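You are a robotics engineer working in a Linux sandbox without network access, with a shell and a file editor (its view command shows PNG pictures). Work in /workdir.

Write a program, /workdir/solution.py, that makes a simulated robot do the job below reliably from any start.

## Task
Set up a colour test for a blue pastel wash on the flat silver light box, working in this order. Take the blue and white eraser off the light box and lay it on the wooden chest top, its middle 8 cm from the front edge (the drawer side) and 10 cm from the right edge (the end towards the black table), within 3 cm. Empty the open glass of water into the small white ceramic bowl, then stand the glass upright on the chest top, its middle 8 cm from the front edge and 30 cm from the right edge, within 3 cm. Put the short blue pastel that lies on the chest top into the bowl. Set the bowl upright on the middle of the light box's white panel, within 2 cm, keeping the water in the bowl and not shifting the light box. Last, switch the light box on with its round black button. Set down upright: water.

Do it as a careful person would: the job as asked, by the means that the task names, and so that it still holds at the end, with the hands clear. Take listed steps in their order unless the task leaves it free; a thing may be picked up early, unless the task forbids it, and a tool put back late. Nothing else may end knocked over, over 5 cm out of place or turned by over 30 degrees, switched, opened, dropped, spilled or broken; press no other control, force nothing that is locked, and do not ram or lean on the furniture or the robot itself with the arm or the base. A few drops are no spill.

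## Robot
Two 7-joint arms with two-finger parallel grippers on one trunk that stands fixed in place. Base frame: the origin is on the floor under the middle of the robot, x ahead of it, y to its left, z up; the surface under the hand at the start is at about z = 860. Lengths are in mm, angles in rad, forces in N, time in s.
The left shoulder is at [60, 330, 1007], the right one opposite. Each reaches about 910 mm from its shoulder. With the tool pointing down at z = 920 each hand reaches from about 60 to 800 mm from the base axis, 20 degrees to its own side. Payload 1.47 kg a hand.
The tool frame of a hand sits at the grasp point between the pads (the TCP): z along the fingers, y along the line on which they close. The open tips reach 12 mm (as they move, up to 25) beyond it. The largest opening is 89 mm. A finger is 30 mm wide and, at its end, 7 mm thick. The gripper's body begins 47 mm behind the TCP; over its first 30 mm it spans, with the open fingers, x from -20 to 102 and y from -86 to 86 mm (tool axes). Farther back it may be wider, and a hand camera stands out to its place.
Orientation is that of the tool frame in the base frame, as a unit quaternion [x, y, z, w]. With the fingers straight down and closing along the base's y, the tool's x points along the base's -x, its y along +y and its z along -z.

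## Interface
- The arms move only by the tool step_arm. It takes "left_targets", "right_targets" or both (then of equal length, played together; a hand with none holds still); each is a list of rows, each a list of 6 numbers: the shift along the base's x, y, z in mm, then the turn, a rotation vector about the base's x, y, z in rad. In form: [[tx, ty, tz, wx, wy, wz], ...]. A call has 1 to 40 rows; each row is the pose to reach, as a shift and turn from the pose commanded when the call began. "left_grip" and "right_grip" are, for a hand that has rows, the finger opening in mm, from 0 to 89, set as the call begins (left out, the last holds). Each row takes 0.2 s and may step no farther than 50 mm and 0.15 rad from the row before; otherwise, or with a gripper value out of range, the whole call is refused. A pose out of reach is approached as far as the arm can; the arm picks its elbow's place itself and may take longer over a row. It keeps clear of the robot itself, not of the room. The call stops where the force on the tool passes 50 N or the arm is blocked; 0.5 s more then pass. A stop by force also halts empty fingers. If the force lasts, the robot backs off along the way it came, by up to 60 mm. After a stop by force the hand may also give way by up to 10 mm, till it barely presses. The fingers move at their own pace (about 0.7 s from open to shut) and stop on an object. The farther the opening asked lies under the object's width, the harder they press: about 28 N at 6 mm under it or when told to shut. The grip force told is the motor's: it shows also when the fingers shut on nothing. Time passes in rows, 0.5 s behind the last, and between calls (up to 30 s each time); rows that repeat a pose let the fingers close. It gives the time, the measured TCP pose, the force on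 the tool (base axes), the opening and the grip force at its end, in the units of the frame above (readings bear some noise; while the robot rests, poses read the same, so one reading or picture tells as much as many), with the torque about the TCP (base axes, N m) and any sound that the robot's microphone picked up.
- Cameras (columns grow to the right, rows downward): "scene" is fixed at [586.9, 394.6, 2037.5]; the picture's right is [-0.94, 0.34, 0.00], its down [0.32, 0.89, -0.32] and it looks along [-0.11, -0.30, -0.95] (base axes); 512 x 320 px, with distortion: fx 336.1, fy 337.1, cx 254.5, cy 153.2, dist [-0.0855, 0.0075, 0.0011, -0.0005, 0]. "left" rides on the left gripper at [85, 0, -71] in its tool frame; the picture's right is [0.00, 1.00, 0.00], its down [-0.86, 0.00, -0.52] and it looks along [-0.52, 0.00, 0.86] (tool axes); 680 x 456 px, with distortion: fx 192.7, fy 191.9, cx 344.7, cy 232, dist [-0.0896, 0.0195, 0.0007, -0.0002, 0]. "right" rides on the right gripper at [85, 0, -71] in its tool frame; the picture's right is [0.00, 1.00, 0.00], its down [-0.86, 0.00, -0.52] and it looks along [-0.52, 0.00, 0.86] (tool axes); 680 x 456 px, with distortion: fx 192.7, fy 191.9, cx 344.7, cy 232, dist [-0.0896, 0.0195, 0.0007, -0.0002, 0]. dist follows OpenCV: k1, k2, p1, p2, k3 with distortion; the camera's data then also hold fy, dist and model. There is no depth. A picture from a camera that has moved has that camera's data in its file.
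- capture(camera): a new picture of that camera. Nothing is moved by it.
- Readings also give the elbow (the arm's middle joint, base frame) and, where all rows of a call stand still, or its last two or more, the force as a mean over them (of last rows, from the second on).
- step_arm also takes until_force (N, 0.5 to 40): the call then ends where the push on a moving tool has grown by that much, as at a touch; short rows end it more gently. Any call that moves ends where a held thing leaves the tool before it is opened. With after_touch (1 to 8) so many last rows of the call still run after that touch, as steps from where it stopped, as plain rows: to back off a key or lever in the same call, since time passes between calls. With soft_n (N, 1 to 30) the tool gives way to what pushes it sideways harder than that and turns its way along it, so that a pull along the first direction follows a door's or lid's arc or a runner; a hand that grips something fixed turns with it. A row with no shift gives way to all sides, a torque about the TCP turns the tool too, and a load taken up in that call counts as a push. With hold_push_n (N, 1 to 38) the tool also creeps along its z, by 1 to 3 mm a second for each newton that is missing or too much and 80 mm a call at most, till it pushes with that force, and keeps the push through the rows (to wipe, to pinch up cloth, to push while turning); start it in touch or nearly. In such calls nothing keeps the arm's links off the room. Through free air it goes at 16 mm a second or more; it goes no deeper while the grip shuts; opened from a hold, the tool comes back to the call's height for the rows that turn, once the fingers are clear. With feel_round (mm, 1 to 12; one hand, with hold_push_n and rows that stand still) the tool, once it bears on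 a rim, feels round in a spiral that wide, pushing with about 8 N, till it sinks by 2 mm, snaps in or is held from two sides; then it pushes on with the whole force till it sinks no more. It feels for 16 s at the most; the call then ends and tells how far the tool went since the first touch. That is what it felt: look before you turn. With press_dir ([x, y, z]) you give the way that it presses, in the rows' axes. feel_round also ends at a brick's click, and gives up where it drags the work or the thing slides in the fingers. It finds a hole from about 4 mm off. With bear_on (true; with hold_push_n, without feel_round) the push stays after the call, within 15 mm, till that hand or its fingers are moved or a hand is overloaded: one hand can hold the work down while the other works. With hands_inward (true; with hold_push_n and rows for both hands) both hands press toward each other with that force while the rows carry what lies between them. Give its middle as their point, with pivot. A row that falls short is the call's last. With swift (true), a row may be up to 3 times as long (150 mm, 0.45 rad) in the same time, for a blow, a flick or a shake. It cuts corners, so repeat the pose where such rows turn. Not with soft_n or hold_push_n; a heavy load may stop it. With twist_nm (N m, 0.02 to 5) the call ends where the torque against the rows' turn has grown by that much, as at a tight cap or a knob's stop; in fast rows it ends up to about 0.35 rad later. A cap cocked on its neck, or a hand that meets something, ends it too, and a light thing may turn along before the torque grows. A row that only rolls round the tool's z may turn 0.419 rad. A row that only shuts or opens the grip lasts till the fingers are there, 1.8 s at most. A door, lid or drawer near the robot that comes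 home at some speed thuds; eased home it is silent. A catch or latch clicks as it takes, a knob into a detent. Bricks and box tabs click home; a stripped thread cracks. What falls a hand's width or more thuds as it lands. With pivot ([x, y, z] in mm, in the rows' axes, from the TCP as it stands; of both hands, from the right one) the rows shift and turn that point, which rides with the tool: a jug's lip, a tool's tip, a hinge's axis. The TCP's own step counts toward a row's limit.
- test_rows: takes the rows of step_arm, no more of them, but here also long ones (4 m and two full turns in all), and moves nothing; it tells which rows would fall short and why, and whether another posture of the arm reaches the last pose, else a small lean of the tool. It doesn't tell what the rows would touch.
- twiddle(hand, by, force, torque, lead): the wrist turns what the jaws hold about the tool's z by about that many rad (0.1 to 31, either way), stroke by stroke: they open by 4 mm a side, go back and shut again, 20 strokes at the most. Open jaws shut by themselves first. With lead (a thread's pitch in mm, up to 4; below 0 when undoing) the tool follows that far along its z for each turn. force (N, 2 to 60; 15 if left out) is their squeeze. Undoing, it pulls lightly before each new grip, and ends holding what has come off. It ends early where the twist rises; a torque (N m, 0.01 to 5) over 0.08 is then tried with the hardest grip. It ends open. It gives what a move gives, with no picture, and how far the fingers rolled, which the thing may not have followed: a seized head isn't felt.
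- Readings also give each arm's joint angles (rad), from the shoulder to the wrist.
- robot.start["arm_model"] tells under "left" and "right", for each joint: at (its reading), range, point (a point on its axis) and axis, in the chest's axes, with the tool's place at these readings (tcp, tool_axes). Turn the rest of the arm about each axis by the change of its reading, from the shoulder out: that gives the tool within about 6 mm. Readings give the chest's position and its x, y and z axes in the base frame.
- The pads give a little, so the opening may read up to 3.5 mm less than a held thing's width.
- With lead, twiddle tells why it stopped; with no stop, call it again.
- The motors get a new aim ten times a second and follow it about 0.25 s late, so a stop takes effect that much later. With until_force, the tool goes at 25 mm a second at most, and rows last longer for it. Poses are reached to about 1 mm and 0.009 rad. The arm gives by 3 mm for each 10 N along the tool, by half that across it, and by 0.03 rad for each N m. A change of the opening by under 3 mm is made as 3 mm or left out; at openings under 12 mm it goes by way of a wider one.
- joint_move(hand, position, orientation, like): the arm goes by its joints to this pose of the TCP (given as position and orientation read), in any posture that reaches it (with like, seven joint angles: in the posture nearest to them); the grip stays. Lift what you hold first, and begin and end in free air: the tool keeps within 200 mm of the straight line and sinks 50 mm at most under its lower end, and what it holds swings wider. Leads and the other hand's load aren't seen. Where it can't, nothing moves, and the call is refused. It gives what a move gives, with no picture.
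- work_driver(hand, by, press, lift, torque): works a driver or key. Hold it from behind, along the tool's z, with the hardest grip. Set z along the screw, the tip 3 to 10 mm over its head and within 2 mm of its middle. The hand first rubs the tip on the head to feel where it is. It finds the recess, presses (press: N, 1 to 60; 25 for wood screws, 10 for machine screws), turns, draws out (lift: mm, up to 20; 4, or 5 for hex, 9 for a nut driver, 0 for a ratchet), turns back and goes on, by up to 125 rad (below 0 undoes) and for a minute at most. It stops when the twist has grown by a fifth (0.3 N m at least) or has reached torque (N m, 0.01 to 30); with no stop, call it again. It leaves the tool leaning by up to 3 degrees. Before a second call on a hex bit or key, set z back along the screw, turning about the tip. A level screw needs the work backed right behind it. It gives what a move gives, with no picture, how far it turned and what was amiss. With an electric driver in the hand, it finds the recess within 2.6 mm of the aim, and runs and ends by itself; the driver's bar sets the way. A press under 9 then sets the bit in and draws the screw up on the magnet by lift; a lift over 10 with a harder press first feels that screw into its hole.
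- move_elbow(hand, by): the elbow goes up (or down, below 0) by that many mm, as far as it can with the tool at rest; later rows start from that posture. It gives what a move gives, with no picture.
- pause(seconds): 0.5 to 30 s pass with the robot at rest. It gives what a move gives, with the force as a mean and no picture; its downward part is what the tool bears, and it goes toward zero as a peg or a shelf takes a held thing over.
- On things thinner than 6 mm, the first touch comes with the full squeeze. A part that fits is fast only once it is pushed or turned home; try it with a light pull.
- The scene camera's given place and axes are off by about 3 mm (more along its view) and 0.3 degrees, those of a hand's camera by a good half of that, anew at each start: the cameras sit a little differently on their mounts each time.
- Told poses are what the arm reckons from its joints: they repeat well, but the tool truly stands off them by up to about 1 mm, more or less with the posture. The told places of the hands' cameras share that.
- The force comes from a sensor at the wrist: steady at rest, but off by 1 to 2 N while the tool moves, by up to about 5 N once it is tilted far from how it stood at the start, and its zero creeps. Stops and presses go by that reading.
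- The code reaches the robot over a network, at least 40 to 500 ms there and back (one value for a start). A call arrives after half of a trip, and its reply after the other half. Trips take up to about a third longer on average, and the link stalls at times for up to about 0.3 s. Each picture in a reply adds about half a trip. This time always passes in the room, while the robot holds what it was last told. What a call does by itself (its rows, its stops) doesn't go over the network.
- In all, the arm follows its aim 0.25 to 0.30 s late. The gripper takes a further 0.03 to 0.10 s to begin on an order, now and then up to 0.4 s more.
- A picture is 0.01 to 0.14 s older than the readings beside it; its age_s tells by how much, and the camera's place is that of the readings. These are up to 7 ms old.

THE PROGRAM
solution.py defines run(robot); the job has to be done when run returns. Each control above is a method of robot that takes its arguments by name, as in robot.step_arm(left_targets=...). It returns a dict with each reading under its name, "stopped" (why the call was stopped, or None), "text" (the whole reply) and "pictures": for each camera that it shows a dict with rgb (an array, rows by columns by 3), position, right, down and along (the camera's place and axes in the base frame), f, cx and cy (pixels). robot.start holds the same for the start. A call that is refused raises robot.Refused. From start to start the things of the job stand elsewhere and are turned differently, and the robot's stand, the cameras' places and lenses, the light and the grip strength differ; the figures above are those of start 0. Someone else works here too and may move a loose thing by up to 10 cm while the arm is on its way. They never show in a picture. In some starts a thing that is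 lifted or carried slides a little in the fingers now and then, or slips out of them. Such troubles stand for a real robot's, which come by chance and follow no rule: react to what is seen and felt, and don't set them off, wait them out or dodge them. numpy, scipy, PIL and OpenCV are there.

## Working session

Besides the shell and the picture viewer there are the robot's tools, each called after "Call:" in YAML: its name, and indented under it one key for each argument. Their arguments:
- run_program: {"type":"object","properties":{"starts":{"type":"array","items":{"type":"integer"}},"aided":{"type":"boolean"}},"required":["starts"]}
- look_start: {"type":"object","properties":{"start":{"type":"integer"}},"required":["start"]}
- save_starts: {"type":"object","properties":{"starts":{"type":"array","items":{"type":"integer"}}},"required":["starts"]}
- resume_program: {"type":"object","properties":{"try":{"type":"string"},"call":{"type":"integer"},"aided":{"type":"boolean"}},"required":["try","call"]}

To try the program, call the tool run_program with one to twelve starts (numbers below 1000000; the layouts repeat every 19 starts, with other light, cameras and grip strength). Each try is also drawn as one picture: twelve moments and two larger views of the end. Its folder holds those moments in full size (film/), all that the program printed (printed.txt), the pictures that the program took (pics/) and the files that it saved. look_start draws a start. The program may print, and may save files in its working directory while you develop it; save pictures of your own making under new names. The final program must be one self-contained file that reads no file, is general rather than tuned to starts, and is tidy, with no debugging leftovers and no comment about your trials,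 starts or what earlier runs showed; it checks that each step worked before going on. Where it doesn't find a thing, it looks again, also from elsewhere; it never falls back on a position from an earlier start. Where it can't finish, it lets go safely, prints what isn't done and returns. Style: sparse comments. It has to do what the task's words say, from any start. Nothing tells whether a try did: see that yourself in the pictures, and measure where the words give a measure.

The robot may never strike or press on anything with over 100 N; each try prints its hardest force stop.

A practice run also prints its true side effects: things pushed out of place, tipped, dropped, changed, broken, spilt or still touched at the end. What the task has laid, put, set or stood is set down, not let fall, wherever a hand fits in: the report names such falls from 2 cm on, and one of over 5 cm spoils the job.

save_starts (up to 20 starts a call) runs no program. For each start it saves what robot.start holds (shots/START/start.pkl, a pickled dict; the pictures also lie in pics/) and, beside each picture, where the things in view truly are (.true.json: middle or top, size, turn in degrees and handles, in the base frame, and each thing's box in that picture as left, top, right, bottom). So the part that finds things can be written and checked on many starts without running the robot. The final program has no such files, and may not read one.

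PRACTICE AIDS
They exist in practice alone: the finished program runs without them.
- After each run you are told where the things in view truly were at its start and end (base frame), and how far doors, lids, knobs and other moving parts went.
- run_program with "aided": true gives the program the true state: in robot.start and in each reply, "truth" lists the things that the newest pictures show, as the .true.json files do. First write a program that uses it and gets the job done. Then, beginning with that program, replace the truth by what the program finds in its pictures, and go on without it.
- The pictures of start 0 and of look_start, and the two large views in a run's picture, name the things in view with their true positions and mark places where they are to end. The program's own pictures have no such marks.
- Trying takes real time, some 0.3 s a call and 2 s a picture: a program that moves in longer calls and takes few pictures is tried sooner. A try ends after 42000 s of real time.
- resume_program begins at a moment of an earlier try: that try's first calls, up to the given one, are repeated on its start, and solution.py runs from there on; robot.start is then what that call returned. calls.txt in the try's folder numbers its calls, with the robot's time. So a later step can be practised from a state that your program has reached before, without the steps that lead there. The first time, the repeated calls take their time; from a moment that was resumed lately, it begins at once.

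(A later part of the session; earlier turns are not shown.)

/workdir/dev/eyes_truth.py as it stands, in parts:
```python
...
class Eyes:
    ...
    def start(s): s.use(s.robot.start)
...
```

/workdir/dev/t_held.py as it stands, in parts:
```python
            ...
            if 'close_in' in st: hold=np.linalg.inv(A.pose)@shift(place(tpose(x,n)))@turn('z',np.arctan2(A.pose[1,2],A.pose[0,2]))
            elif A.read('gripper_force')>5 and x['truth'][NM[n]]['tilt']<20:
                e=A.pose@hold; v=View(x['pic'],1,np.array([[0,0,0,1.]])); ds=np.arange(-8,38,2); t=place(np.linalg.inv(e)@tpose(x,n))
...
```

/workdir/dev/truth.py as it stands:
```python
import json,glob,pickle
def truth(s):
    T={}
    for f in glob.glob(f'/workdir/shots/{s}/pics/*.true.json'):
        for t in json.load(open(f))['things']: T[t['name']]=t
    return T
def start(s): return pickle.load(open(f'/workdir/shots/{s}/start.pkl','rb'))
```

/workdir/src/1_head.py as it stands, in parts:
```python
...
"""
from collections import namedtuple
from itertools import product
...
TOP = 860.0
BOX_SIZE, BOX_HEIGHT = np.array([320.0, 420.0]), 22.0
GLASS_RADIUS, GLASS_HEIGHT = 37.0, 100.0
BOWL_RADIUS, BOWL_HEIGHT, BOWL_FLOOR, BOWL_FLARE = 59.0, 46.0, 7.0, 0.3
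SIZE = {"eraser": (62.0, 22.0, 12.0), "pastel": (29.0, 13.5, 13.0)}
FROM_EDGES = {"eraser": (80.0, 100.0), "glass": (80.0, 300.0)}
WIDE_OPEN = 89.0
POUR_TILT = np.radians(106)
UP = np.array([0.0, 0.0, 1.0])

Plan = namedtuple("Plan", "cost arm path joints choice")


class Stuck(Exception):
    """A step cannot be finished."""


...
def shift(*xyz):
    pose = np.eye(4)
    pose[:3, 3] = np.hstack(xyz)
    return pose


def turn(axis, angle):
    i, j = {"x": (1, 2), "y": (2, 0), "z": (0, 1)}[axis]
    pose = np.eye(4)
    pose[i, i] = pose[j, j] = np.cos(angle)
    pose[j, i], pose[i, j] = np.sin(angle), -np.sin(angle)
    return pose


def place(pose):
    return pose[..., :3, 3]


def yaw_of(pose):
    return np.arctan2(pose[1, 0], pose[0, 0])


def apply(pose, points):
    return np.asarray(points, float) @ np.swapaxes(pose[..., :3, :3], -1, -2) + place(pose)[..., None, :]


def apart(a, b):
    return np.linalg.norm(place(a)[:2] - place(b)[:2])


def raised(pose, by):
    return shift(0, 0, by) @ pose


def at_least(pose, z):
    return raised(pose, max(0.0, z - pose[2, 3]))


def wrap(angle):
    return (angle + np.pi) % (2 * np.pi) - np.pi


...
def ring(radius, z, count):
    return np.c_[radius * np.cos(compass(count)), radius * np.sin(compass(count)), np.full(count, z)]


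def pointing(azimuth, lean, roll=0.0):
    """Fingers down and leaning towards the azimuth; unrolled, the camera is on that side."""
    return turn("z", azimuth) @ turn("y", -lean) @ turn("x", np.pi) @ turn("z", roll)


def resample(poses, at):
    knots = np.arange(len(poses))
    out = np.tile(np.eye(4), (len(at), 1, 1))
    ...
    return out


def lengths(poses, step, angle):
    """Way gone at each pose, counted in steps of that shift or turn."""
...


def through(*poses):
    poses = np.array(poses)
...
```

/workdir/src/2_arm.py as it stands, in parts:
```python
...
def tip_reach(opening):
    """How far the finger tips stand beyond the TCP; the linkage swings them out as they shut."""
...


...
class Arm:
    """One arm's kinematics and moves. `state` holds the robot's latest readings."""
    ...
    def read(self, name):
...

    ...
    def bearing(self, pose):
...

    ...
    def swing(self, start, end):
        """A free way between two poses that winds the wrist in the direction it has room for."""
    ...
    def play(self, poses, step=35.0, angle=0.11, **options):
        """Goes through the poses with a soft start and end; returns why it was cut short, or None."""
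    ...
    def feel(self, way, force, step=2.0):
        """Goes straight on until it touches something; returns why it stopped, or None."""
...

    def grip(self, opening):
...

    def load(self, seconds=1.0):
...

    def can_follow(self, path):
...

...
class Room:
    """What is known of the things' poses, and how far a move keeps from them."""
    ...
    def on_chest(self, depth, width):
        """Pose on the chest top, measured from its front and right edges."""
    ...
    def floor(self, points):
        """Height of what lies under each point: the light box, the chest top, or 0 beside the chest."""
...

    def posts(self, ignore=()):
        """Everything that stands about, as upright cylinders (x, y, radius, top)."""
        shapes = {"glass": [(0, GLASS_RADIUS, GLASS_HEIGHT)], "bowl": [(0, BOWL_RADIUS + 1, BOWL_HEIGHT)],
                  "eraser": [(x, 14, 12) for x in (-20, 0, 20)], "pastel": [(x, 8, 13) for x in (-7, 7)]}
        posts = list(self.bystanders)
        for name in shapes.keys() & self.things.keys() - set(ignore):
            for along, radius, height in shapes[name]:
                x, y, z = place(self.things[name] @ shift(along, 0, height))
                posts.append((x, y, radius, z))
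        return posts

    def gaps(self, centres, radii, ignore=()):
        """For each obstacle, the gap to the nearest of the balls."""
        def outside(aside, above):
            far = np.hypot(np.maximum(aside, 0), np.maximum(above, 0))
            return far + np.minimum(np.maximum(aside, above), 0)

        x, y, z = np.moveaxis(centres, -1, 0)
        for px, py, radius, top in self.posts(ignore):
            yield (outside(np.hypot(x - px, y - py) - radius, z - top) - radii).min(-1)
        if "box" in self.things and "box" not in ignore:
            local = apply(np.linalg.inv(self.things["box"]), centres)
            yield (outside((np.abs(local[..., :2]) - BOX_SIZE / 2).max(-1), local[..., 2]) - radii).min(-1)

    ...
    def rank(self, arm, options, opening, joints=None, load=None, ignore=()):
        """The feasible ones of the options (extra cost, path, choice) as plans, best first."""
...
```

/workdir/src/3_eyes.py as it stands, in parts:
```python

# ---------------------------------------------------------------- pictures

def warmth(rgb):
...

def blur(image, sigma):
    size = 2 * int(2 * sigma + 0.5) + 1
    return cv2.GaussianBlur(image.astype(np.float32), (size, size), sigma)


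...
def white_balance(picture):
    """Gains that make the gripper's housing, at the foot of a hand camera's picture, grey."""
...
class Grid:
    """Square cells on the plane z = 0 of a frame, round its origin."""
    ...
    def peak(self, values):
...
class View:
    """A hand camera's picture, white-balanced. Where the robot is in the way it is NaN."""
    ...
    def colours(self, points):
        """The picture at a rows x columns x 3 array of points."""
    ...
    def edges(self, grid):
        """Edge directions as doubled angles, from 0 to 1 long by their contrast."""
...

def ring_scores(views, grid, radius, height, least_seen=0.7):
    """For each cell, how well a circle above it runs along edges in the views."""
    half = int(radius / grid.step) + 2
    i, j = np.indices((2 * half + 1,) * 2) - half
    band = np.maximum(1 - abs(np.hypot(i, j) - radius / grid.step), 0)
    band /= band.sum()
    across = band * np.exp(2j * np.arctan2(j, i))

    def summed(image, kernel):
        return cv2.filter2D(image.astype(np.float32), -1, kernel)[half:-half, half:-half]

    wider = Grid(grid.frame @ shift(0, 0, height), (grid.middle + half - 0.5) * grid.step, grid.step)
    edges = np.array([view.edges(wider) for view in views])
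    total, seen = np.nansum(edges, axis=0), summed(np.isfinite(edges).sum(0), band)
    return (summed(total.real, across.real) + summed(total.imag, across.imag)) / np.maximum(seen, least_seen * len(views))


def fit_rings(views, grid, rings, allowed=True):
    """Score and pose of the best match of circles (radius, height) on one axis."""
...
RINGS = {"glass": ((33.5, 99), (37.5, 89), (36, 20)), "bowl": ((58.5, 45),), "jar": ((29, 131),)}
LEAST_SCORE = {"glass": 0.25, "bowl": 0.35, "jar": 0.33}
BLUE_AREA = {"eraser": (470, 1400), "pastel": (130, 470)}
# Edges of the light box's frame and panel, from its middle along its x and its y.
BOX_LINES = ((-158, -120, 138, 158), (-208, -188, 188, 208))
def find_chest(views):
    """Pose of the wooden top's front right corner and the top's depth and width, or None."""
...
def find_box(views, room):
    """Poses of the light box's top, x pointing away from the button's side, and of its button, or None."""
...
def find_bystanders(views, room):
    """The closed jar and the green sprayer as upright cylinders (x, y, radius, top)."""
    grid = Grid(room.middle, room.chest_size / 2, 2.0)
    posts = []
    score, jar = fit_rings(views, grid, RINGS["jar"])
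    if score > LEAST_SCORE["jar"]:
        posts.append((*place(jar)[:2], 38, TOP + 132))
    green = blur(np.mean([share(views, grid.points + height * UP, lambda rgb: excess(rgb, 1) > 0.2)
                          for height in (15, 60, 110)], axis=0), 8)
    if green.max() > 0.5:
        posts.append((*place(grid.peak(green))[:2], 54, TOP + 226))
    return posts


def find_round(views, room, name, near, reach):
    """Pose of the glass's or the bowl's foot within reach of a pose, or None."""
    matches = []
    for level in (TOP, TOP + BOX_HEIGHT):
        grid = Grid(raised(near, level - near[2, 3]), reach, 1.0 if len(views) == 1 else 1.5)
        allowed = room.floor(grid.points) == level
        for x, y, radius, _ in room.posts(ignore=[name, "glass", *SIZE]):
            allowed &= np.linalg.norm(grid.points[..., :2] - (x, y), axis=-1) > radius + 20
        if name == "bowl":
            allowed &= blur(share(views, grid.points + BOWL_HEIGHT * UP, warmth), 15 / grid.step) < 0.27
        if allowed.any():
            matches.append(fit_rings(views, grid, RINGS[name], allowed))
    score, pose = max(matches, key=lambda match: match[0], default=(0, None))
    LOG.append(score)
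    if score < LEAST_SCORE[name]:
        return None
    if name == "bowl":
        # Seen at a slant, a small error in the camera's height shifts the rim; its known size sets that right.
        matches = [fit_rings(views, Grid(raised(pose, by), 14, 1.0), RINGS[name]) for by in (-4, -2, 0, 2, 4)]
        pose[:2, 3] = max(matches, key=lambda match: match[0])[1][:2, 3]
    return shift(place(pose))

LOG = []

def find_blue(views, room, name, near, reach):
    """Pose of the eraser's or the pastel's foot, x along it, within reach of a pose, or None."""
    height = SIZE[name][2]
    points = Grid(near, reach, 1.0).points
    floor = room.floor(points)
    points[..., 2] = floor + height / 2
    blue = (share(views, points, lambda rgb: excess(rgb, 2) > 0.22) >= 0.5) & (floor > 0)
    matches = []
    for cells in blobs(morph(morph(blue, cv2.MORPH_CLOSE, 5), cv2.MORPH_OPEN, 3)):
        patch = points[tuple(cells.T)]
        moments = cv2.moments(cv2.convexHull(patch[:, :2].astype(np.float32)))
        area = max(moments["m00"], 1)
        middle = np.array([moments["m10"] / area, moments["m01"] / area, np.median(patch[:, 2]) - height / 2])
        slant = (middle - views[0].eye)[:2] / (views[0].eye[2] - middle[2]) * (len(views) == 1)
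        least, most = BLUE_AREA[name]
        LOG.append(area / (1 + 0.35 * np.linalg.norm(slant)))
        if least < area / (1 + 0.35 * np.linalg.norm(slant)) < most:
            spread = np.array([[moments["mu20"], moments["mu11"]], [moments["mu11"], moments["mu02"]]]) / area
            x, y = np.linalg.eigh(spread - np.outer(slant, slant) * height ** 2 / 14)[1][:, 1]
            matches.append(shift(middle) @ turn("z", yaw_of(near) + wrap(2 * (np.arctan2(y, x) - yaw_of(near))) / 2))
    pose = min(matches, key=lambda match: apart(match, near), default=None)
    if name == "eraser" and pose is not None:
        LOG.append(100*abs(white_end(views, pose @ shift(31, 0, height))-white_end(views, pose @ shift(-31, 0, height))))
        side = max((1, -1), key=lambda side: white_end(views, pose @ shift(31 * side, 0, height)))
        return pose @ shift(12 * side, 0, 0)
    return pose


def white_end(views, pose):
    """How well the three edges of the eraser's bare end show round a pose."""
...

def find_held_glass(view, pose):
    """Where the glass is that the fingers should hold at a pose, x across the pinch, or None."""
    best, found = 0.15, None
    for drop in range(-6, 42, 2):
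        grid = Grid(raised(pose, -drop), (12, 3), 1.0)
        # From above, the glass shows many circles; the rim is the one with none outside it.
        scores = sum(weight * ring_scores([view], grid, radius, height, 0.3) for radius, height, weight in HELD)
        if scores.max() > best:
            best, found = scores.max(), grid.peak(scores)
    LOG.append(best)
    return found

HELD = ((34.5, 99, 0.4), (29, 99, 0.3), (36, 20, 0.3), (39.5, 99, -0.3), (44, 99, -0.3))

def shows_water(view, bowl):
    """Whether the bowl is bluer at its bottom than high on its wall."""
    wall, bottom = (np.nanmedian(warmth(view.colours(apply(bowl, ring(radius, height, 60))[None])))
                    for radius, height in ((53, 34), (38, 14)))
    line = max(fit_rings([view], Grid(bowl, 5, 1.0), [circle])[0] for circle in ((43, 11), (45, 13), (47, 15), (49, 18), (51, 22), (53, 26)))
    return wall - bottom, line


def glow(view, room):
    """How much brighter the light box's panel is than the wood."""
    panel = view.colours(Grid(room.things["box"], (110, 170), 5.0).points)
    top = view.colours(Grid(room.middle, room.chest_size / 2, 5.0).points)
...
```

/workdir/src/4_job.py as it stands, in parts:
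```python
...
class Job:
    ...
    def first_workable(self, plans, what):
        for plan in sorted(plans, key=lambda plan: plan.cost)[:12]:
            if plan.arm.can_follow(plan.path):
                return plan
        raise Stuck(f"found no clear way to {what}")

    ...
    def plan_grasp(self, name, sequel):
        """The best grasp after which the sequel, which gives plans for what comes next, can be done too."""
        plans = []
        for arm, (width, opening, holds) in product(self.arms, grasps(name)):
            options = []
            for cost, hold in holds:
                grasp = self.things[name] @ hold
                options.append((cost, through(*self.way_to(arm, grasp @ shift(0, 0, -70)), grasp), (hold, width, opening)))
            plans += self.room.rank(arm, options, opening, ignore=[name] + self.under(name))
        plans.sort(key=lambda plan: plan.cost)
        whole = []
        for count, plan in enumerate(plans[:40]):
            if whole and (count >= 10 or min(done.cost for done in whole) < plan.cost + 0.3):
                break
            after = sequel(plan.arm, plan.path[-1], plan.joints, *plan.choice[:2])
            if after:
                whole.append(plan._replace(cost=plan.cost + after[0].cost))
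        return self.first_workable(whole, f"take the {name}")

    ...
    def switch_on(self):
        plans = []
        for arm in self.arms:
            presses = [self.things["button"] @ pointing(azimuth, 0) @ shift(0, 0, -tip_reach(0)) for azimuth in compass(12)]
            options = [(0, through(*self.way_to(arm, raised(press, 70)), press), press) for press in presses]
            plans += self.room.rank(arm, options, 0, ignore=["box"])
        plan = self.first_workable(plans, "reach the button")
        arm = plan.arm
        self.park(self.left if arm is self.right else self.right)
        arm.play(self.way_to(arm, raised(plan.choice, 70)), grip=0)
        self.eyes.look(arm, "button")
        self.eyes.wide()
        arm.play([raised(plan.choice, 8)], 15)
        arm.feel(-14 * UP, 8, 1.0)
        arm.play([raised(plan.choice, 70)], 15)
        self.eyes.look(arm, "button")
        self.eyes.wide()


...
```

```bash
cd /workdir; python - <<'E'
import re
p='/workdir/src/3_eyes.py'; s=open(p).read()
a=s.index('def find_held_glass')
s=s[:a]+'''def find_held_glass(view, pose):
    """Where the glass is that the fingers should hold at a pose, its y along the pinch, or None."""
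    matches = []
    for drop in range(-8, 42, 2):
        grid = Grid(raised(pose, -drop), (10, 4), 1.0)
        # From above the glass shows many circles; the rim is the one with none outside it.
        inner, rim, *outer = (ring_scores([view], grid, radius, 99) for radius in (31, 35, 41, 45, 49))
        scores = 0.3 * inner + 0.7 * (rim - np.maximum(np.max(outer, axis=0), 0.15))
        matches.append((scores.max(), grid.peak(scores)))
    return best(matches, 0.25)


def water_tint(view, bowl):
    """How much bluer the bowl is low down than high on its wall."""
    wall, bottom = (median(warmth(view.colours(apply(bowl, ring(radius, height, 60))[None])))
                    for radius, height in ((53, 34), (36, 14)))
    return wall - bottom


def glow(view, room):
    """How much brighter the light box's panel is than the wood."""
    panel = view.colours(Grid(room.things["box"], (110, 170), 5.0).points)
    top = view.colours(Grid(room.middle, room.chest_size / 2, 5.0).points)
    return np.log(median(panel) / median(top[warmth(top) > 0.2]))
'''
s=s.replace('''def blur(''','''def median(values):
    values = values[np.isfinite(values)]
    return np.median(values) if len(values) else np.nan


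def best(matches, least):
    """The pose of the best of the matches (score, pose), or None if its score is too low."""
    score, pose = max(matches, key=lambda match: match[0], default=(least, None))
    return pose if score > least else None


def blur(''',1)
a=s.index('    score, pose = max(matches, key=lambda match: match[0], default=(0'); b=s.index('def find_blue')
s=s[:a]+'''    pose = best(matches, LEAST_SCORE[name])
    if pose is not None and name == "bowl":
        # Seen at a slant, a small error in the camera's height shifts the rim; its known size sets that right.
        matches = [fit_rings(views, Grid(raised(pose, by), 14, 1.0), RINGS[name]) for by in (-4, -2, 0, 2, 4)]
        pose[:2, 3] = best(matches, -1)[:2, 3]
    return pose


'''+s[b:]
s=re.sub(r'\n *LOG\.append.*','',s)
s=s.replace(', least_seen=0.7','').replace('least_seen * len','0.7 * len')
s=s.replace('''    score, jar = fit_rings(views, grid, RINGS["jar"])
    if score > LEAST_SCORE["jar"]:''','''    jar = best([fit_rings(views, grid, RINGS["jar"])], LEAST_SCORE["jar"])
    if jar is not None:''')
s=s.replace('''    pose = min(matches, key=lambda match: apart(match, near), default=None)
''','''    if name == "pastel" and "eraser" in room.things:
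        matches = [match for match in matches if apart(match, room.things["eraser"] @ shift(-12, 0, 0)) > 19]
    pose = min(matches, key=lambda match: apart(match, near), default=None)
''')
s=s.replace('''turn("z", yaw_of(near) + wrap(2 * (np.arctan2(y, x) - yaw_of(near))) / 2))''','''turn("z", yaw_of(near) + wrap(2 * (np.arctan2(y, x) - yaw_of(near))) / 2))''')
s=s.replace('''        side = max((1, -1), key=lambda side: white_end(views, pose @ shift(31 * side, 0, height)))
        return pose @ shift(12 * side, 0, 0)
''','''        ways = [pose @ turn("z", angle) @ shift(12, 0, 0) for angle in (0, np.pi)]
        return max(ways, key=lambda way: white_end(views, way @ shift(19, 0, height)))
''')
open(p,'w').write(s)

p='/workdir/src/2_arm.py'; s=open(p).read()
a=s.index('    def posts('); b=s.index('    def gaps(')
s=s[:a]+'''    def posts(self, ignore=()):
        """Everything that stands about, as upright cylinders."""
        shapes = {"glass": [(0, GLASS_RADIUS, GLASS_HEIGHT)], "bowl": [(0, BOWL_RADIUS + 1, BOWL_HEIGHT, 45)],
                  "eraser": [(x, 14, 12) for x in (-20, 0, 20)], "pastel": [(x, 8, 13) for x in (-7, 7)]}
        posts = list(self.bystanders)
        for name in shapes.keys() & self.things.keys() - set(ignore):
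            for along, radius, height, *bore in shapes[name]:
                x, y, z = place(self.things[name] @ shift(along, 0, height))
                posts.append(Post(x, y, radius, z, *bore))
        return posts

'''+s[b:]
s=s.replace('''        for px, py, radius, top in self.posts(ignore):
            yield (outside(np.hypot(x - px, y - py) - radius, z - top) - radii).min(-1)
''','''        for post in self.posts(ignore):
            off = np.hypot(x - post.x, y - post.y)
            yield (outside(np.maximum(off - post.radius, post.bore - off), z - post.top) - radii).min(-1)
''')
open(p,'w').write(s)
p='/workdir/src/3_eyes.py'; s=open(p).read()
s=s.replace('posts.append((*place','posts.append(Post(*place').replace(' as upright cylinders (x, y, radius, top)',', as posts')
s=s.replace('''        for x, y, radius, _ in room.posts(ignore=[name, "glass", *SIZE]):
            allowed &= np.linalg.norm(grid.points[..., :2] - (x, y), axis=-1) > radius + 20''','''        for post in room.posts(ignore=[name, "glass", *SIZE]):
            allowed &= np.linalg.norm(grid.points[..., :2] - (post.x, post.y), axis=-1) > post.radius + 20''')
open(p,'w').write(s)
p='/workdir/src/1_head.py'; s=open(p).read()
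s=s.replace('''Plan = namedtuple("Plan", "cost arm path joints choice")
''','''Plan = namedtuple("Plan", "cost arm path joints choice")
Post = namedtuple("Post", "x y radius top bore", defaults=[-1000.0])
''').replace('''class Stuck(Exception):
    """A step cannot be finished."""''','''class Trouble(Exception):
    """An attempt at a step has to be given up."""''')
open(p,'w').write(s)
E
cp src/4_job.py dev/job_old.py
cat > src/4_plan.py <<'E'


# ---------------------------------------------------------------- grasps and routes

def grasps(name):
    """Ways to take a thing: (width, opening to come with, [(cost, tool pose in the thing's frame)])."""
    if name == "glass":
        return [(2 * GLASS_RADIUS, WIDE_OPEN,
                 [(cost, turn("z", azimuth) @ shift(-1, 0, GLASS_HEIGHT - 21) @ pointing(0, lean))
                  for azimuth in compass(36) for cost, lean in ((0, 0.96), (0.8, 0.8), (2, 0.62))])]
    if name == "bowl":
        wall = shift(2.5 - BOWL_RADIUS, 0, BOWL_HEIGHT)
        return [(5.0, 26.0, [(0, turn("z", azimuth) @ wall @ pointing(0, BOWL_FLARE, roll) @ shift(0, 0, -2))
                             for azimuth in compass(24) for roll in (np.pi / 2, -np.pi / 2)])]
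    length, breadth, _ = SIZE[name]
    ways = []
    for extra, width, azimuth, leans, cants in ((0, breadth, 0, (0, 0.2, -0.2, 0.4, -0.4, 0.6, -0.6), (0, 0.1, -0.1)),
                                                (1.5, length, np.pi / 2, (0, 0.2, -0.2, 0.35, -0.35), (0,))):
        for spare in (20, 13):
            holds = []
            for flip, lean, cant in product((0, np.pi), leans, cants):
                # Leaning fingers take the thing near their lowest corner, which all but touches the ground.
                off = 9 * np.sign(lean)
                lift = 1 + (15 - abs(off)) * abs(np.sin(lean)) + (width + spare + 10) / 2 * abs(np.sin(cant))
                holds.append((extra + 3 * lean ** 2 + 15 * abs(cant) + (20 - spare) / 5,
                              shift(0, 0, lift) @ pointing(azimuth + flip, lean) @ turn("x", cant)
                              @ shift(off, 0, -tip_reach(width))))
            ways.append((width, width + spare, holds))
    return ways


def load_balls(name, hold):
    """The outline of a held thing as balls in the tool frame; the glass gets room to slide down."""
    if name == "glass":
        points, radius = np.vstack([ring(GLASS_RADIUS - 5, z, 12) for z in (-25, 5, 35, 65, 95)]), 5
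    elif name == "bowl":
        points, radius = np.vstack([ring(BOWL_RADIUS - 4, 41, 24), ring(46, 18, 12), ring(32, 5, 12)]), 5
    else:
        length, breadth, height = SIZE[name]
        points, radius = [(x * (length - height) / 2, y * (breadth - height) / 2, height / 2)
                          for x in (-1, 0, 1) for y in (-1, 1)], height / 2
    return np.c_[apply(np.linalg.inv(hold), points), np.full(len(points), radius)]


def pouring(bowl, hold, style, tilts):
    """Tool poses that tip the glass over its lip, which moves in over the bowl and sinks as the glass tilts."""
    facing = np.arctan2(hold[1, 2], hold[0, 2])
    poses = []
    for tilt in tilts:
        slope = np.tan(np.clip(tilt, 0.01, 1.57))
        short = max(16, style.short - style.high * slope)
        high = min(style.high, style.low + (BOWL_RADIUS - 10) / slope)
        poses.append(shift(place(bowl)) @ turn("z", style.azimuth + style.lip + style.sweep * tilt / POUR_TILT)
                     @ shift(-short, 0, BOWL_HEIGHT + high) @ turn("y", tilt)
                     @ shift(-GLASS_RADIUS, 0, -GLASS_HEIGHT) @ turn("z", -facing - style.lip) @ hold)
    return np.array(poses)


def way_to(arm, pose):
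    """Poses that lead an empty hand above the things and down to a pose."""
    return [arm.pose, *arm.swing(at_least(arm.pose, TOP + 200), at_least(pose, TOP + 200)), pose]


def routes(room, start, end, hold):
    """Ways (cost, tool poses) to carry a thing level from one tool pose to another; low, straight ones are cheap."""
    first, last = start @ np.linalg.inv(hold), end @ np.linalg.inv(hold)
    across = np.cross(UP, place(last) - place(first)) / max(apart(first, last), 1e-6)
    detours = (0, 45, -45, 100, -100, 150, -150) if apart(first, last) > 60 else (0,)
    for (dear, height), aside in product(((0, CARRY_HEIGHT), (1.5, 86), (3, 125), (4, 170)), detours):
        ends = np.array([at_least(first, TOP + height), at_least(last, TOP + height)])
        via = shift(aside * across) @ resample(ends, [0.5])[0]
        overhang = place(np.linalg.inv(room.things["chest"]) @ np.array([via, last]))[:, :2].min() < 35
        yield dear + abs(aside) / 400 + 2 * overhang, [pose @ hold for pose in (first, ends[0], via, ends[1], last)]


def plan_carry(room, grip, ends):
    """Plans that bring a held thing to one of the ends: (cost, tool poses to finish with, choice)."""
    options = [(cost + extra, through(*route, *poses[1:]), (route, choice))
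               for cost, poses, choice in ends for extra, route in routes(room, grip.pose, poses[0], grip.hold)]
    return room.rank(grip.arm, options, min(grip.width + 16, WIDE_OPEN), grip.joints,
                     load_balls(grip.name, grip.hold), room.moving_with(grip.name))


def plan_put(room, grip, goal, leeway=0.0):
    """Plans to set a held thing down at the goal or, failing that, by the leeway beside it."""
    facing = yaw_of(grip.pose @ np.linalg.inv(grip.hold))
    plans = []
    for offsets, count in ((ring(0, 4, 1), 15), (ring(leeway, 4, 8), 7))[:2 if leeway else 1]:
        plans = plans or plan_carry(room, grip, [
            (0.1 * abs(by), [shift(place(goal) + offset) @ turn("z", facing + by) @ grip.hold], None)
            for offset in offsets for by in np.linspace(-2.1, 2.1, count)])
    return plans


def plan_pour(room, grip):
    """Plans to pour, straight ahead if that can be done, else over a lip to one side or with a sweep."""
    facing = np.arctan2(grip.pose[1, 2], grip.pose[0, 2])
    tilts = np.linspace(0, POUR_TILT, 12)
    plans = []
    for twists, lows in (([(0, 0)], [18]), ([(0, 0), (0, 0.8), (0, -0.8), (0.6, 0), (-0.6, 0), (0.6, 1.6), (-0.6, -1.6)], [28])):
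        plans = plans or plan_carry(room, grip, [
            (cost + len(twists) / 4, pouring(room.things["bowl"], grip.hold, style, tilts), style)
            for by, twist, low in product(np.linspace(-1.2, 1.2, 9), twists, lows)
            for cost, *begin in ((0, 78, 100), (1, 16, 142)) for style in [Pour(facing + by, *twist, *begin, low)]])
    return plans


def plan_grasp(room, arms, name, sequel):
    """Plans for those grasps after which the sequel, which plans from a grip on, can be done too."""
    ignore = room.moving_with(name) + ["box"] * int(room.things[name][2, 3] > TOP + BOX_HEIGHT / 2)
    plans = []
    for arm, (width, opening, holds) in product(arms, grasps(name)):
        poses = [room.things[name] @ hold for _, hold in holds]
        options = [(cost, through(*way_to(arm, pose @ shift(0, 0, -STANDOFF)), pose), (hold, width, opening))
                   for pose, (cost, hold) in zip(poses, holds)]
        plans += room.rank(arm, options, opening, ignore=ignore)
    whole = []
    for count, plan in enumerate(sorted(plans, key=lambda plan: plan.cost)[:40]):
        if whole and (count >= 10 or min(done.cost for done in whole) < plan.cost + 0.3):
            break
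        after = sequel(Grip(name, plan.arm, plan.path[-1], plan.joints, *plan.choice[:2]))
        if after:
            whole.append(plan._replace(cost=plan.cost + after[0].cost))
    return whole
E
cat > src/5_job.py <<'E'


# ---------------------------------------------------------------- the job

class Job:
    def __init__(self, robot):
        self.robot = robot
        state = dict(robot.start)
        self.arms = self.right, self.left = Arm(robot, "right", state), Arm(robot, "left", state)
        self.gains = {arm.side: white_balance(robot.start["pictures"][arm.side]) for arm in self.arms}
        self.room = Room()
        self.things = self.room.things
        self.arm, self.held = self.right, None
        self.poured = self.lit = False

    # ---- moving

    def go(self, poses, *pace, **options):
        stop = self.arm.play(poses, *pace, **options)
        if stop and self.held:
            self.arm.load()
        self.check_held()
        if stop:
            raise Trouble(f"the arm stopped: {stop}")

    def park(self, arm):
        home = shift(arm.shoulder + (230, 0 if arm is self.left else -70, 280)) @ pointing(0, 0.4)
        posture = [float(arm.bearing(home) * arm.axes[0][2]), -0.9, 0, 2.0, 0, 1.7, 0]
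        if lengths(np.array([arm.pose, home]), 5, 0.05)[-1] > 1:
            options = [(0.002 * (TOP + 290 - z), through(arm.pose, *arm.swing(at_least(arm.pose, z), home)), None)
                       for z in TOP + np.array([290, 220, 150, 80])]
            plans = self.room.rank(arm, options, arm.opening)
            arm.play(plans[0].path if plans else options[0][1], 45, 0.13)
        if abs(arm.joints - posture).max() > 0.25:
            try:
                arm.state.update(self.robot.joint_move(
                    hand=arm.side, position=place(home).tolist(), like=posture,
                    orientation=Rotation.from_matrix(home[:3, :3]).as_quat().tolist()))
            except self.robot.Refused:
                if np.linalg.norm(place(arm.pose) - place(home)) > 100:
                    raise

    @staticmethod
    def choose(plans, what):
        for plan in sorted(plans, key=lambda plan: plan.cost)[:12]:
            if plan.arm.can_follow(plan.path):
                return plan
        raise Trouble(f"found no clear way to {what}")

    # ---- looking

    def view(self, arm, masked=True):
        balls = [each.balls() for each in self.arms if masked or each is not arm]
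        if masked and self.held and self.held.name == "glass":
            axis = apply(self.held_pose(), np.outer((20, 50, 80), UP))
            balls.append(np.c_[axis, np.full(3, GLASS_RADIUS + 4)])
        picture = self.robot.capture(camera=arm.side)["pictures"][arm.side]
        return View(picture, self.gains[arm.side], np.vstack(balls))

    def spot(self, name, views, reach=None):
        """Looks for a thing within reach of its last place, or all over the top; notes its pose if it shows."""
        near, reach = (self.things[name], reach) if reach else (self.room.middle, self.room.chest_size / 2)
        pose = (find_blue if name in SIZE else find_round)(views, self.room, name, near, reach)
        if pose is not None:
            self.room.move(name, pose)
        return pose is not None

    def survey(self, needed):
        """Finds the things from above, adding viewpoints while one that is needed is missing."""
        for arm in self.arms:
            self.park(arm)
        self.arm = self.right
        views = [self.view(arm) for arm in self.arms]
        for stations in STATIONS:
            chest = find_chest(views)
            corner = chest[0] if chest else shift(self.right.shoulder[:2] + (220, 0), TOP)
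            for station in stations:
                self.right.play(self.right.swing(self.right.pose, corner @ shift(station, 290) @ pointing(0, 0.54)),
                                45, 0.13, grip=0)
                views.append(self.view(self.right))
            missing = self.take_stock(views, needed)
            if not missing:
                break
        self.park(self.right)
        if missing:
            raise Trouble(f"could not find the {missing[0]}")

    def take_stock(self, views, needed):
        """Notes all that the views show; returns the names of what is needed but not found."""
        if "chest" not in self.things:
            chest = find_chest(views)
            if not chest:
                return ["chest"]
            self.things["chest"], self.room.chest_size = chest
        box = find_box(views, self.room)
        if not box:
            return ["light box"]
        self.things["box"], self.things["button"] = box
        self.room.bystanders = max(find_bystanders(views, self.room), self.room.bystanders, key=len)
        missing = []
        for name in ("bowl", "glass", "eraser", "pastel"):
            found = self.spot(name, views) or (name in SIZE and any(self.spot(name, [view]) for view in views[::-1]))
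            if not found and name in needed:
                missing.append(name)
        return missing

    def bowl_shift(self):
        """Looks for the bowl again, with the other hand if need be; returns how far it is from its last place."""
        before = self.things["bowl"]
        for arm in sorted(self.arms, key=lambda arm: arm is not self.arm):
            view = self.view(arm)
            if self.spot("bowl", [view], 130):
                return apart(before, self.things["bowl"])
        raise Trouble("lost sight of the bowl")

    # ---- taking, carrying and setting down

    def take(self, name, sequel):
        plan = self.choose(plan_grasp(self.room, self.arms, name, sequel), f"take the {name}")
        self.arm = arm = plan.arm
        hold, width, opening = plan.choice
        self.go(plan.path[:1].tolist() + way_to(arm, plan.path[-1] @ shift(0, 0, -STANDOFF))[1:], grip=opening)
        standoff = arm.pose
        try:
            self.close_in(name, hold)
            if not -4 < arm.grip(max(width - 9, 0)) - width < 7:
                arm.grip(opening)
                raise Trouble(f"the fingers missed the {name}")
        except Trouble:
            arm.play([standoff], 15)
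            raise
        self.held = Grip(name, arm, arm.pose, arm.joints, hold, arm.opening)

    def close_in(self, name, hold):
        """Puts the open fingers round a thing, making sure on the way that it is still there."""
        arm = self.arm
        for gap, slack in ((STANDOFF, 16), (35, 10)):
            self.confirm(name, slack, refine=gap == STANDOFF)
            grasp = self.things[name] @ hold
            if gap == STANDOFF:
                self.go([grasp @ shift(0, 0, -STANDOFF), grasp @ shift(0, 0, -35)], 12)
        for force in (2.5, 3.5):
            arm.feel(place(grasp) - place(arm.pose), force, 3.5)
            if (place(grasp) - place(arm.pose)) @ grasp[:3, 2] < 3:
                break
        else:
            raise Trouble(f"something is in the way at the {name}")
        if name not in SIZE:
            self.confirm(name, 10)

    def confirm(self, name, slack, refine=False):
        before = self.things[name]
        if not self.spot(name, [self.view(self.arm)], 60) or apart(before, self.things[name]) > slack:
            raise Trouble(f"the {name} is no longer where it was")
        turned = wrap(yaw_of(self.things[name]) - yaw_of(before))
        if abs(turned) > 0.35:
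            raise Trouble(f"the {name} has turned")
        if not refine:
            self.room.move(name, before)

    def grip_now(self):
        return self.held._replace(pose=self.arm.pose, joints=self.arm.joints)

    def held_pose(self):
        return self.arm.pose @ np.linalg.inv(self.held.hold)

    def check_held(self):
        if self.held and (self.arm.opening < self.held.width - 5 or self.arm.read("gripper_force") < 3):
            name, self.held = self.held.name, None
            self.arm.play([raised(self.arm.pose, 40)], 14, grip=self.arm.opening + 25)
            raise Trouble(f"the {name} slipped out of the fingers")

    def check_glass(self):
        """Looks how the upright glass sits in the fingers."""
        hold = self.held.hold
        square = turn("z", np.arctan2(hold[1, 2], hold[0, 2]))
        meant = self.held_pose() @ square
        found = find_held_glass(self.view(self.arm, masked=False), meant)
        if found is None:
            raise Trouble("the glass sits askew in the fingers")
        drop = meant[2, 3] - found[2, 3]
        if drop > 6:
            self.held = self.held._replace(hold=raised(hold, drop))
        if self.held.hold[2, 3] > GLASS_HEIGHT - 7:
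            raise Trouble("the glass slid down in the fingers")

    def carry(self, route):
        """Lifts the held thing and takes it along a route, to stop above the route's end."""
        name = self.held.name
        for poses, step in ((route[1:2], 8), (route[2:-1], 28 if name in SIZE else 17)):
            self.go(poses, step, 0.07)
            if name == "glass":
                self.check_glass()

    def set_down(self, floor):
        """Lowers the held thing till it bears on the floor under it, lets go and backs off."""
        arm, name = self.arm, self.held.name
        height = self.held_pose()[2, 3] - floor
        if height > 24:
            self.go([raised(arm.pose, 20 - height)], 8)
        for force in np.array([0, 1, 2]) + {"glass": 3.5, "bowl": 4.5}.get(name, 2.0):
            touched = arm.feel((floor - 12 - self.held_pose()[2, 3]) * UP, force)
            self.check_held()
            if touched and self.held_pose()[2, 3] - floor < 9:
                break
        if self.held_pose()[2, 3] - floor > 19:
            raise Trouble(f"something is under the {name}")
        self.release(floor)

    def release(self, floor):
        pose, held, self.held = self.held_pose(), self.held, None
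        self.room.move(held.name, shift(place(pose)[:2], floor) @ turn("z", yaw_of(pose)))
        self.arm.grip(held.width + 16)
        self.arm.play([self.arm.pose @ shift(0, 0, -STANDOFF)], 14)

    def put(self, goal, leeway=0.0):
        plan = self.choose(plan_put(self.room, self.grip_now(), goal, leeway), f"set the {self.held.name} down")
        self.carry(plan.choice[0])
        self.set_down(goal[2, 3])

    def let_go(self):
        """Sets what is held down on the nearest free spot."""
        here = self.held_pose()
        outline = load_balls(self.held.name, np.eye(4))
        for offset in np.vstack([ring(0, 0, 1)] + [ring(radius, 0, 8) for radius in (30, 60, 100, 150, 200)]):
            spot = shift(offset) @ here
            floors = self.room.floor(apply(spot, outline[:, :3] * 1.2))
            spot[2, 3] = floors[0]
            if floors.min() == floors.max() > 0:
                for plan in plan_put(self.room, self.grip_now(), spot)[:1]:
                    if offset.any():
                        self.go(plan.choice[0][1:-1], 10, 0.05)
                    return self.set_down(floors[0])
        raise Trouble(f"found no free spot for the {self.held.name}")

    # ---- the steps

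    def goal(self, name):
        if name == "pastel":
            return raised(self.things["bowl"], BOWL_FLOOR)
        return self.things["box"] @ shift(PANEL_MIDDLE) if name == "bowl" else self.room.on_chest(*FROM_EDGES[name])

    def placed(self, name):
        return apart(self.things[name], self.goal(name)) < WITHIN[name]

    def move(self, name):
        leeway = 0.0 if name == "bowl" else 15.0
        self.take(name, lambda grip: plan_put(self.room, grip, self.goal(name), leeway))
        self.put(self.goal(name), leeway)

    def bring_to_bowl(self, name, sequel):
        """Takes a thing and carries it to the bowl, following the bowl if that has been moved."""
        self.take(name, sequel)
        for _ in range(3):
            route, choice = self.choose(sequel(self.grip_now()), f"bring the {name} to the bowl").choice
            self.carry(route)
            if self.bowl_shift() < 9:
                return choice
        raise Trouble("the bowl does not stay in place")

    def empty_glass(self):
        style = self.bring_to_bowl("glass", lambda grip: plan_pour(self.room, grip))
        arm, bowl = self.arm, self.things["bowl"]

        def tip(start, end, pace):
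            self.go(pouring(bowl, self.held.hold, style, np.linspace(start, end, 20)), 12, pace)

        tip(0, READY_TILT, 0.05)
        try:
            if self.bowl_shift() > 12:
                raise Trouble("the bowl has been moved")
            full = arm.load()
            tip(READY_TILT, POUR_TILT, 0.017)
            loads = [arm.load(1.5), arm.load(1.5)]
            while loads[-2] - loads[-1] > 0.03 and len(loads) < 6:
                loads.append(arm.load(1.5))
            tip(POUR_TILT, READY_TILT, 0.1)
            lighter, tint = full - arm.load(), water_tint(self.view(arm), bowl)
            self.poured = lighter > 0.15 or tint > 0.04
        finally:
            if self.held:
                tip(np.arccos(self.held_pose()[2, 2]), 0, 0.07)
        if not self.poured:
            raise Trouble("no water came out of the glass")
        self.put(self.goal("glass"), 15.0)

    def sink_pastel(self):
        self.bring_to_bowl("pastel", lambda grip: plan_put(self.room, grip, self.goal("pastel"), 12.0))
        self.set_down(self.goal("pastel")[2, 3])

    def switch_on(self):
        presses = [self.things["button"] @ pointing(azimuth, 0) @ shift(0, 0, -tip_reach(0)) for azimuth in compass(12)]
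        plans = []
        for arm in self.arms:
            options = [(0, through(*way_to(arm, raised(press, STANDOFF)), press), press) for press in presses]
            plans += self.room.rank(arm, options, 0, ignore=["box"])
        plan = self.choose(plans, "reach the button")
        self.arm, above = plan.arm, raised(plan.choice, STANDOFF)
        self.go(way_to(self.arm, above), grip=0)
        dark = glow(self.view(self.arm), self.room)
        self.lit = dark > 0.62
        for force in (8, 18, 36):
            if not self.lit:
                self.go([raised(plan.choice, 8)], 15)
                self.arm.feel(-(12 + 0.35 * force) * UP, force, 1.0)
                self.go([above], 15)
                self.lit = glow(self.view(self.arm), self.room) > min(dark + 0.3, 0.62)
        if not self.lit:
            raise Trouble("the panel stayed dark")

    def work(self):
        """Looks, does the first step that does not hold yet, and so on; returns the steps left undone."""
        steps = [
            Step("lay the eraser on the chest top", ["eraser"], lambda: self.placed("eraser"), lambda: self.move("eraser")),
            Step("empty the glass into the bowl", ["glass", "bowl"], lambda: self.poured, self.empty_glass),
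            Step("stand the glass on the chest top", ["glass"], lambda: self.placed("glass"), lambda: self.move("glass")),
            Step("put the pastel into the bowl", ["pastel", "bowl"], lambda: self.placed("pastel"), self.sink_pastel),
            Step("set the bowl on the panel", ["bowl"], lambda: self.placed("bowl"), lambda: self.move("bowl")),
            Step("switch the light box on", [], lambda: self.lit, self.switch_on)]
        todo, tries = steps, Counter()
        while not self.lit and tries[todo[0].words] < 6:
            try:
                self.survey({name for step in todo for name in step.needs})
                todo = [step for step in steps if not step.holds()]
                todo[0].act()
            except (Trouble, self.robot.Refused) as trouble:
                print(f"Trying to {todo[0].words}: {trouble}.")
                if not self.recover():
                    break
            tries[todo[0].words] += 1
        return [] if self.lit else todo

    def recover(self):
        """Frees the hand; returns whether it is empty."""
        for _ in range(3):
            try:
                if self.held:
                    self.let_go()
            except (Trouble, self.robot.Refused) as trouble:
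                print(f"Letting go: {trouble}.")
        return not self.held


def run(robot):
    job = Job(robot)
    undone = job.work()
    if not job.held:
        with suppress(robot.Refused):
            job.park(job.arm)
    print("Not done: " + "; ".join(step.words for step in undone) + "." if undone else "The colour test is set up.")
E
rm src/4_job.py
python - <<'E'
p='/workdir/src/1_head.py'; s=open(p).read()
s=s.replace('from collections import namedtuple','from collections import Counter, namedtuple\nfrom contextlib import suppress')
s=s.replace('''WIDE_OPEN = 89.0
POUR_TILT = np.radians(106)
''','''PANEL_MIDDLE = (9.0, 0.0, 0.0)
WITHIN = {"eraser": 23.0, "glass": 23.0, "pastel": 42.0, "bowl": 13.0}
WIDE_OPEN, STANDOFF, CARRY_HEIGHT = 89.0, 70.0, 46.0
READY_TILT, POUR_TILT = np.radians(40), np.radians(106)
# Rounds of viewpoints, measured from the chest top's front and right edges.
STATIONS = (((60, 400), (265, 300), (70, 130)), ((200, 110), (130, 260), (330, 440)), ((20, 270), (190, 470), (330, 220)))
''')
s=s.replace('''Post =''','''Grip = namedtuple("Grip", "name arm pose joints hold width")
Pour = namedtuple("Pour", "azimuth lip sweep short high low")
Step = namedtuple("Step", "words needs holds act")
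Post =''')
open(p,'w').write(s)
p='/workdir/src/2_arm.py'; s=open(p).read()
s=s.replace('''    def posts(''','''    def moving_with(self, name):
        """The thing's name and that of what lies in it."""
        filled = name == "bowl" and {"bowl", "pastel"} <= self.things.keys()
        return [name] + ["pastel"] * int(filled and apart(self.things["bowl"], self.things["pastel"]) < WITHIN["pastel"])

    def move(self, name, pose):
        for rider in self.moving_with(name)[1:]:
            self.things[rider] = shift(place(pose) - place(self.things[name])) @ self.things[rider]
        self.things[name] = pose

    def posts(''')
open(p,'w').write(s)
p='/workdir/src/5_job.py'; s=open(p).read()
s=s.replace("plan.path[:1].tolist() + way_to(arm, plan.path[-1] @ shift(0, 0, -STANDOFF))[1:]","way_to(arm, plan.path[-1] @ shift(0, 0, -STANDOFF))")
open(p,'w').write(s)
E
cat dev/plantest.py
```

```text
import sys,time,types
from truth import *
exec(open('../src/1_head.py').read()+open('../src/2_arm.py').read())
np.set_printoptions(precision=2,suppress=True,linewidth=200)
def mkroom(s):
    T=truth(s); r=Room(); c=np.array(T['chest top']['top'])
    r.things['chest']=shift(c+[-264,-430,0]); r.chest_size=(520,860)
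    P=lambda n,z:shift(*T[n]['centre'][:2],z)@turn('z',np.radians(T[n]['yaw']))
    r.things.update(box=shift(*T['light box']['centre'][:2],882),glass=shift(*T['water jar']['centre'][:2],860),bowl=shift(*T['small bowl']['centre'][:2],860),pastel=P('cobalt pastel',860),eraser=r.on_chest(80,100))
    r.bystanders=[(*place(r.on_chest(380,230))[:2],37,992),(*place(r.on_chest(380,90))[:2],52,1086)]
    return r
def pour(bowl,az,lip,sw,extra,tilts):
    out=[]
    for t in tilts:
        h=min(100*np.cos(t),44/np.tan(t+1e-6)) if t<np.pi/2 else 0
        out.append(shift(place(bowl))@turn('z',az+lip+sw*t/POUR_TILT)@shift(-16,0,BOWL_HEIGHT+14+extra+h)@turn('y',t)@shift(-GLASS_RADIUS,0,-GLASS_HEIGHT)@turn('z',-lip))
    return np.array(out)
for s in range(19):
    st=start(s); rb=types.SimpleNamespace(start=st); room=mkroom(s); t0=time.time()
    for side in('left','right'):
        arm=Arm(rb,side,dict(st))
        home=shift(330,330 if side=='left' else -330,1250)@pointing(0,0.3)
        q=arm.follow(arm.joints,through(*arm.swing(arm.pose,home))[None])[0][0,-1]
        best=None
        for lean in np.radians([35,45,55]):
            hold=shift(0,0,78)@pointing(0,lean)
            opts=[]
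            for az in compass(24):
                g=room.things['glass']@turn('z',az)@hold; pre=raised(g@shift(0,0,-45),25)
                opts.append((0,through(*arm.swing(home,at_least(pre,1100)),pre,g@shift(0,0,-45),g),az))
            G=room.rank(arm,opts,89,q,ignore=['glass'])
            balls=np.vstack([ring(29,z,10) for z in(8,36,64,92)]); load=np.c_[apply(np.linalg.inv(hold),balls),np.full(len(balls),8)]
            for g in G[:2]:
                opts=[]
                for az,lip,sw in product(compass(12),(-.6,0,.6),(-1.6,-.8,0,.8,1.6)):
                    if abs(wrap(az-g.choice))>1.7: continue
                    w=pour(room.things['bowl'],az,lip,sw,0,np.linspace(0.5,POUR_TILT,10))@hold
                    up=shift(place(w[0]))@pointing(az,lean)
                    opts.append((0.1*abs(lip)+0.1*abs(sw),through(g.path[-1],raised(g.path[-1],62),at_least(up,1000),*w),(az,lip,sw)))
                Pp=room.rank(arm,opts,74,g.joints,load,['glass'])
                if not Pp: continue
                p=Pp[0]; az,lip,sw=p.choice
                w=pour(room.things['bowl'],az,lip,sw,0,np.linspace(POUR_TILT,0,10))@hold
                opts=[]
                for a in compass(24):
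                    e=room.on_chest(80,300)@turn('z',a)@hold
                    opts.append((0,through(*w,raised(e,62),e,e@shift(0,0,-45)),a))
                D=room.rank(arm,opts,89,p.joints,None,['glass'])
                if D:
                    c=(g.cost+p.cost+D[0].cost,np.degrees([lean,wrap(g.choice),wrap(az),lip,sw,wrap(D[0].choice)]).round(),np.array([g.cost,p.cost,D[0].cost]),len(Pp))
                    if best is None or c[0]<best[0]: best=c
        print(s,side,best and best[1:],'%.1f'%(time.time()-t0),flush=True)
```

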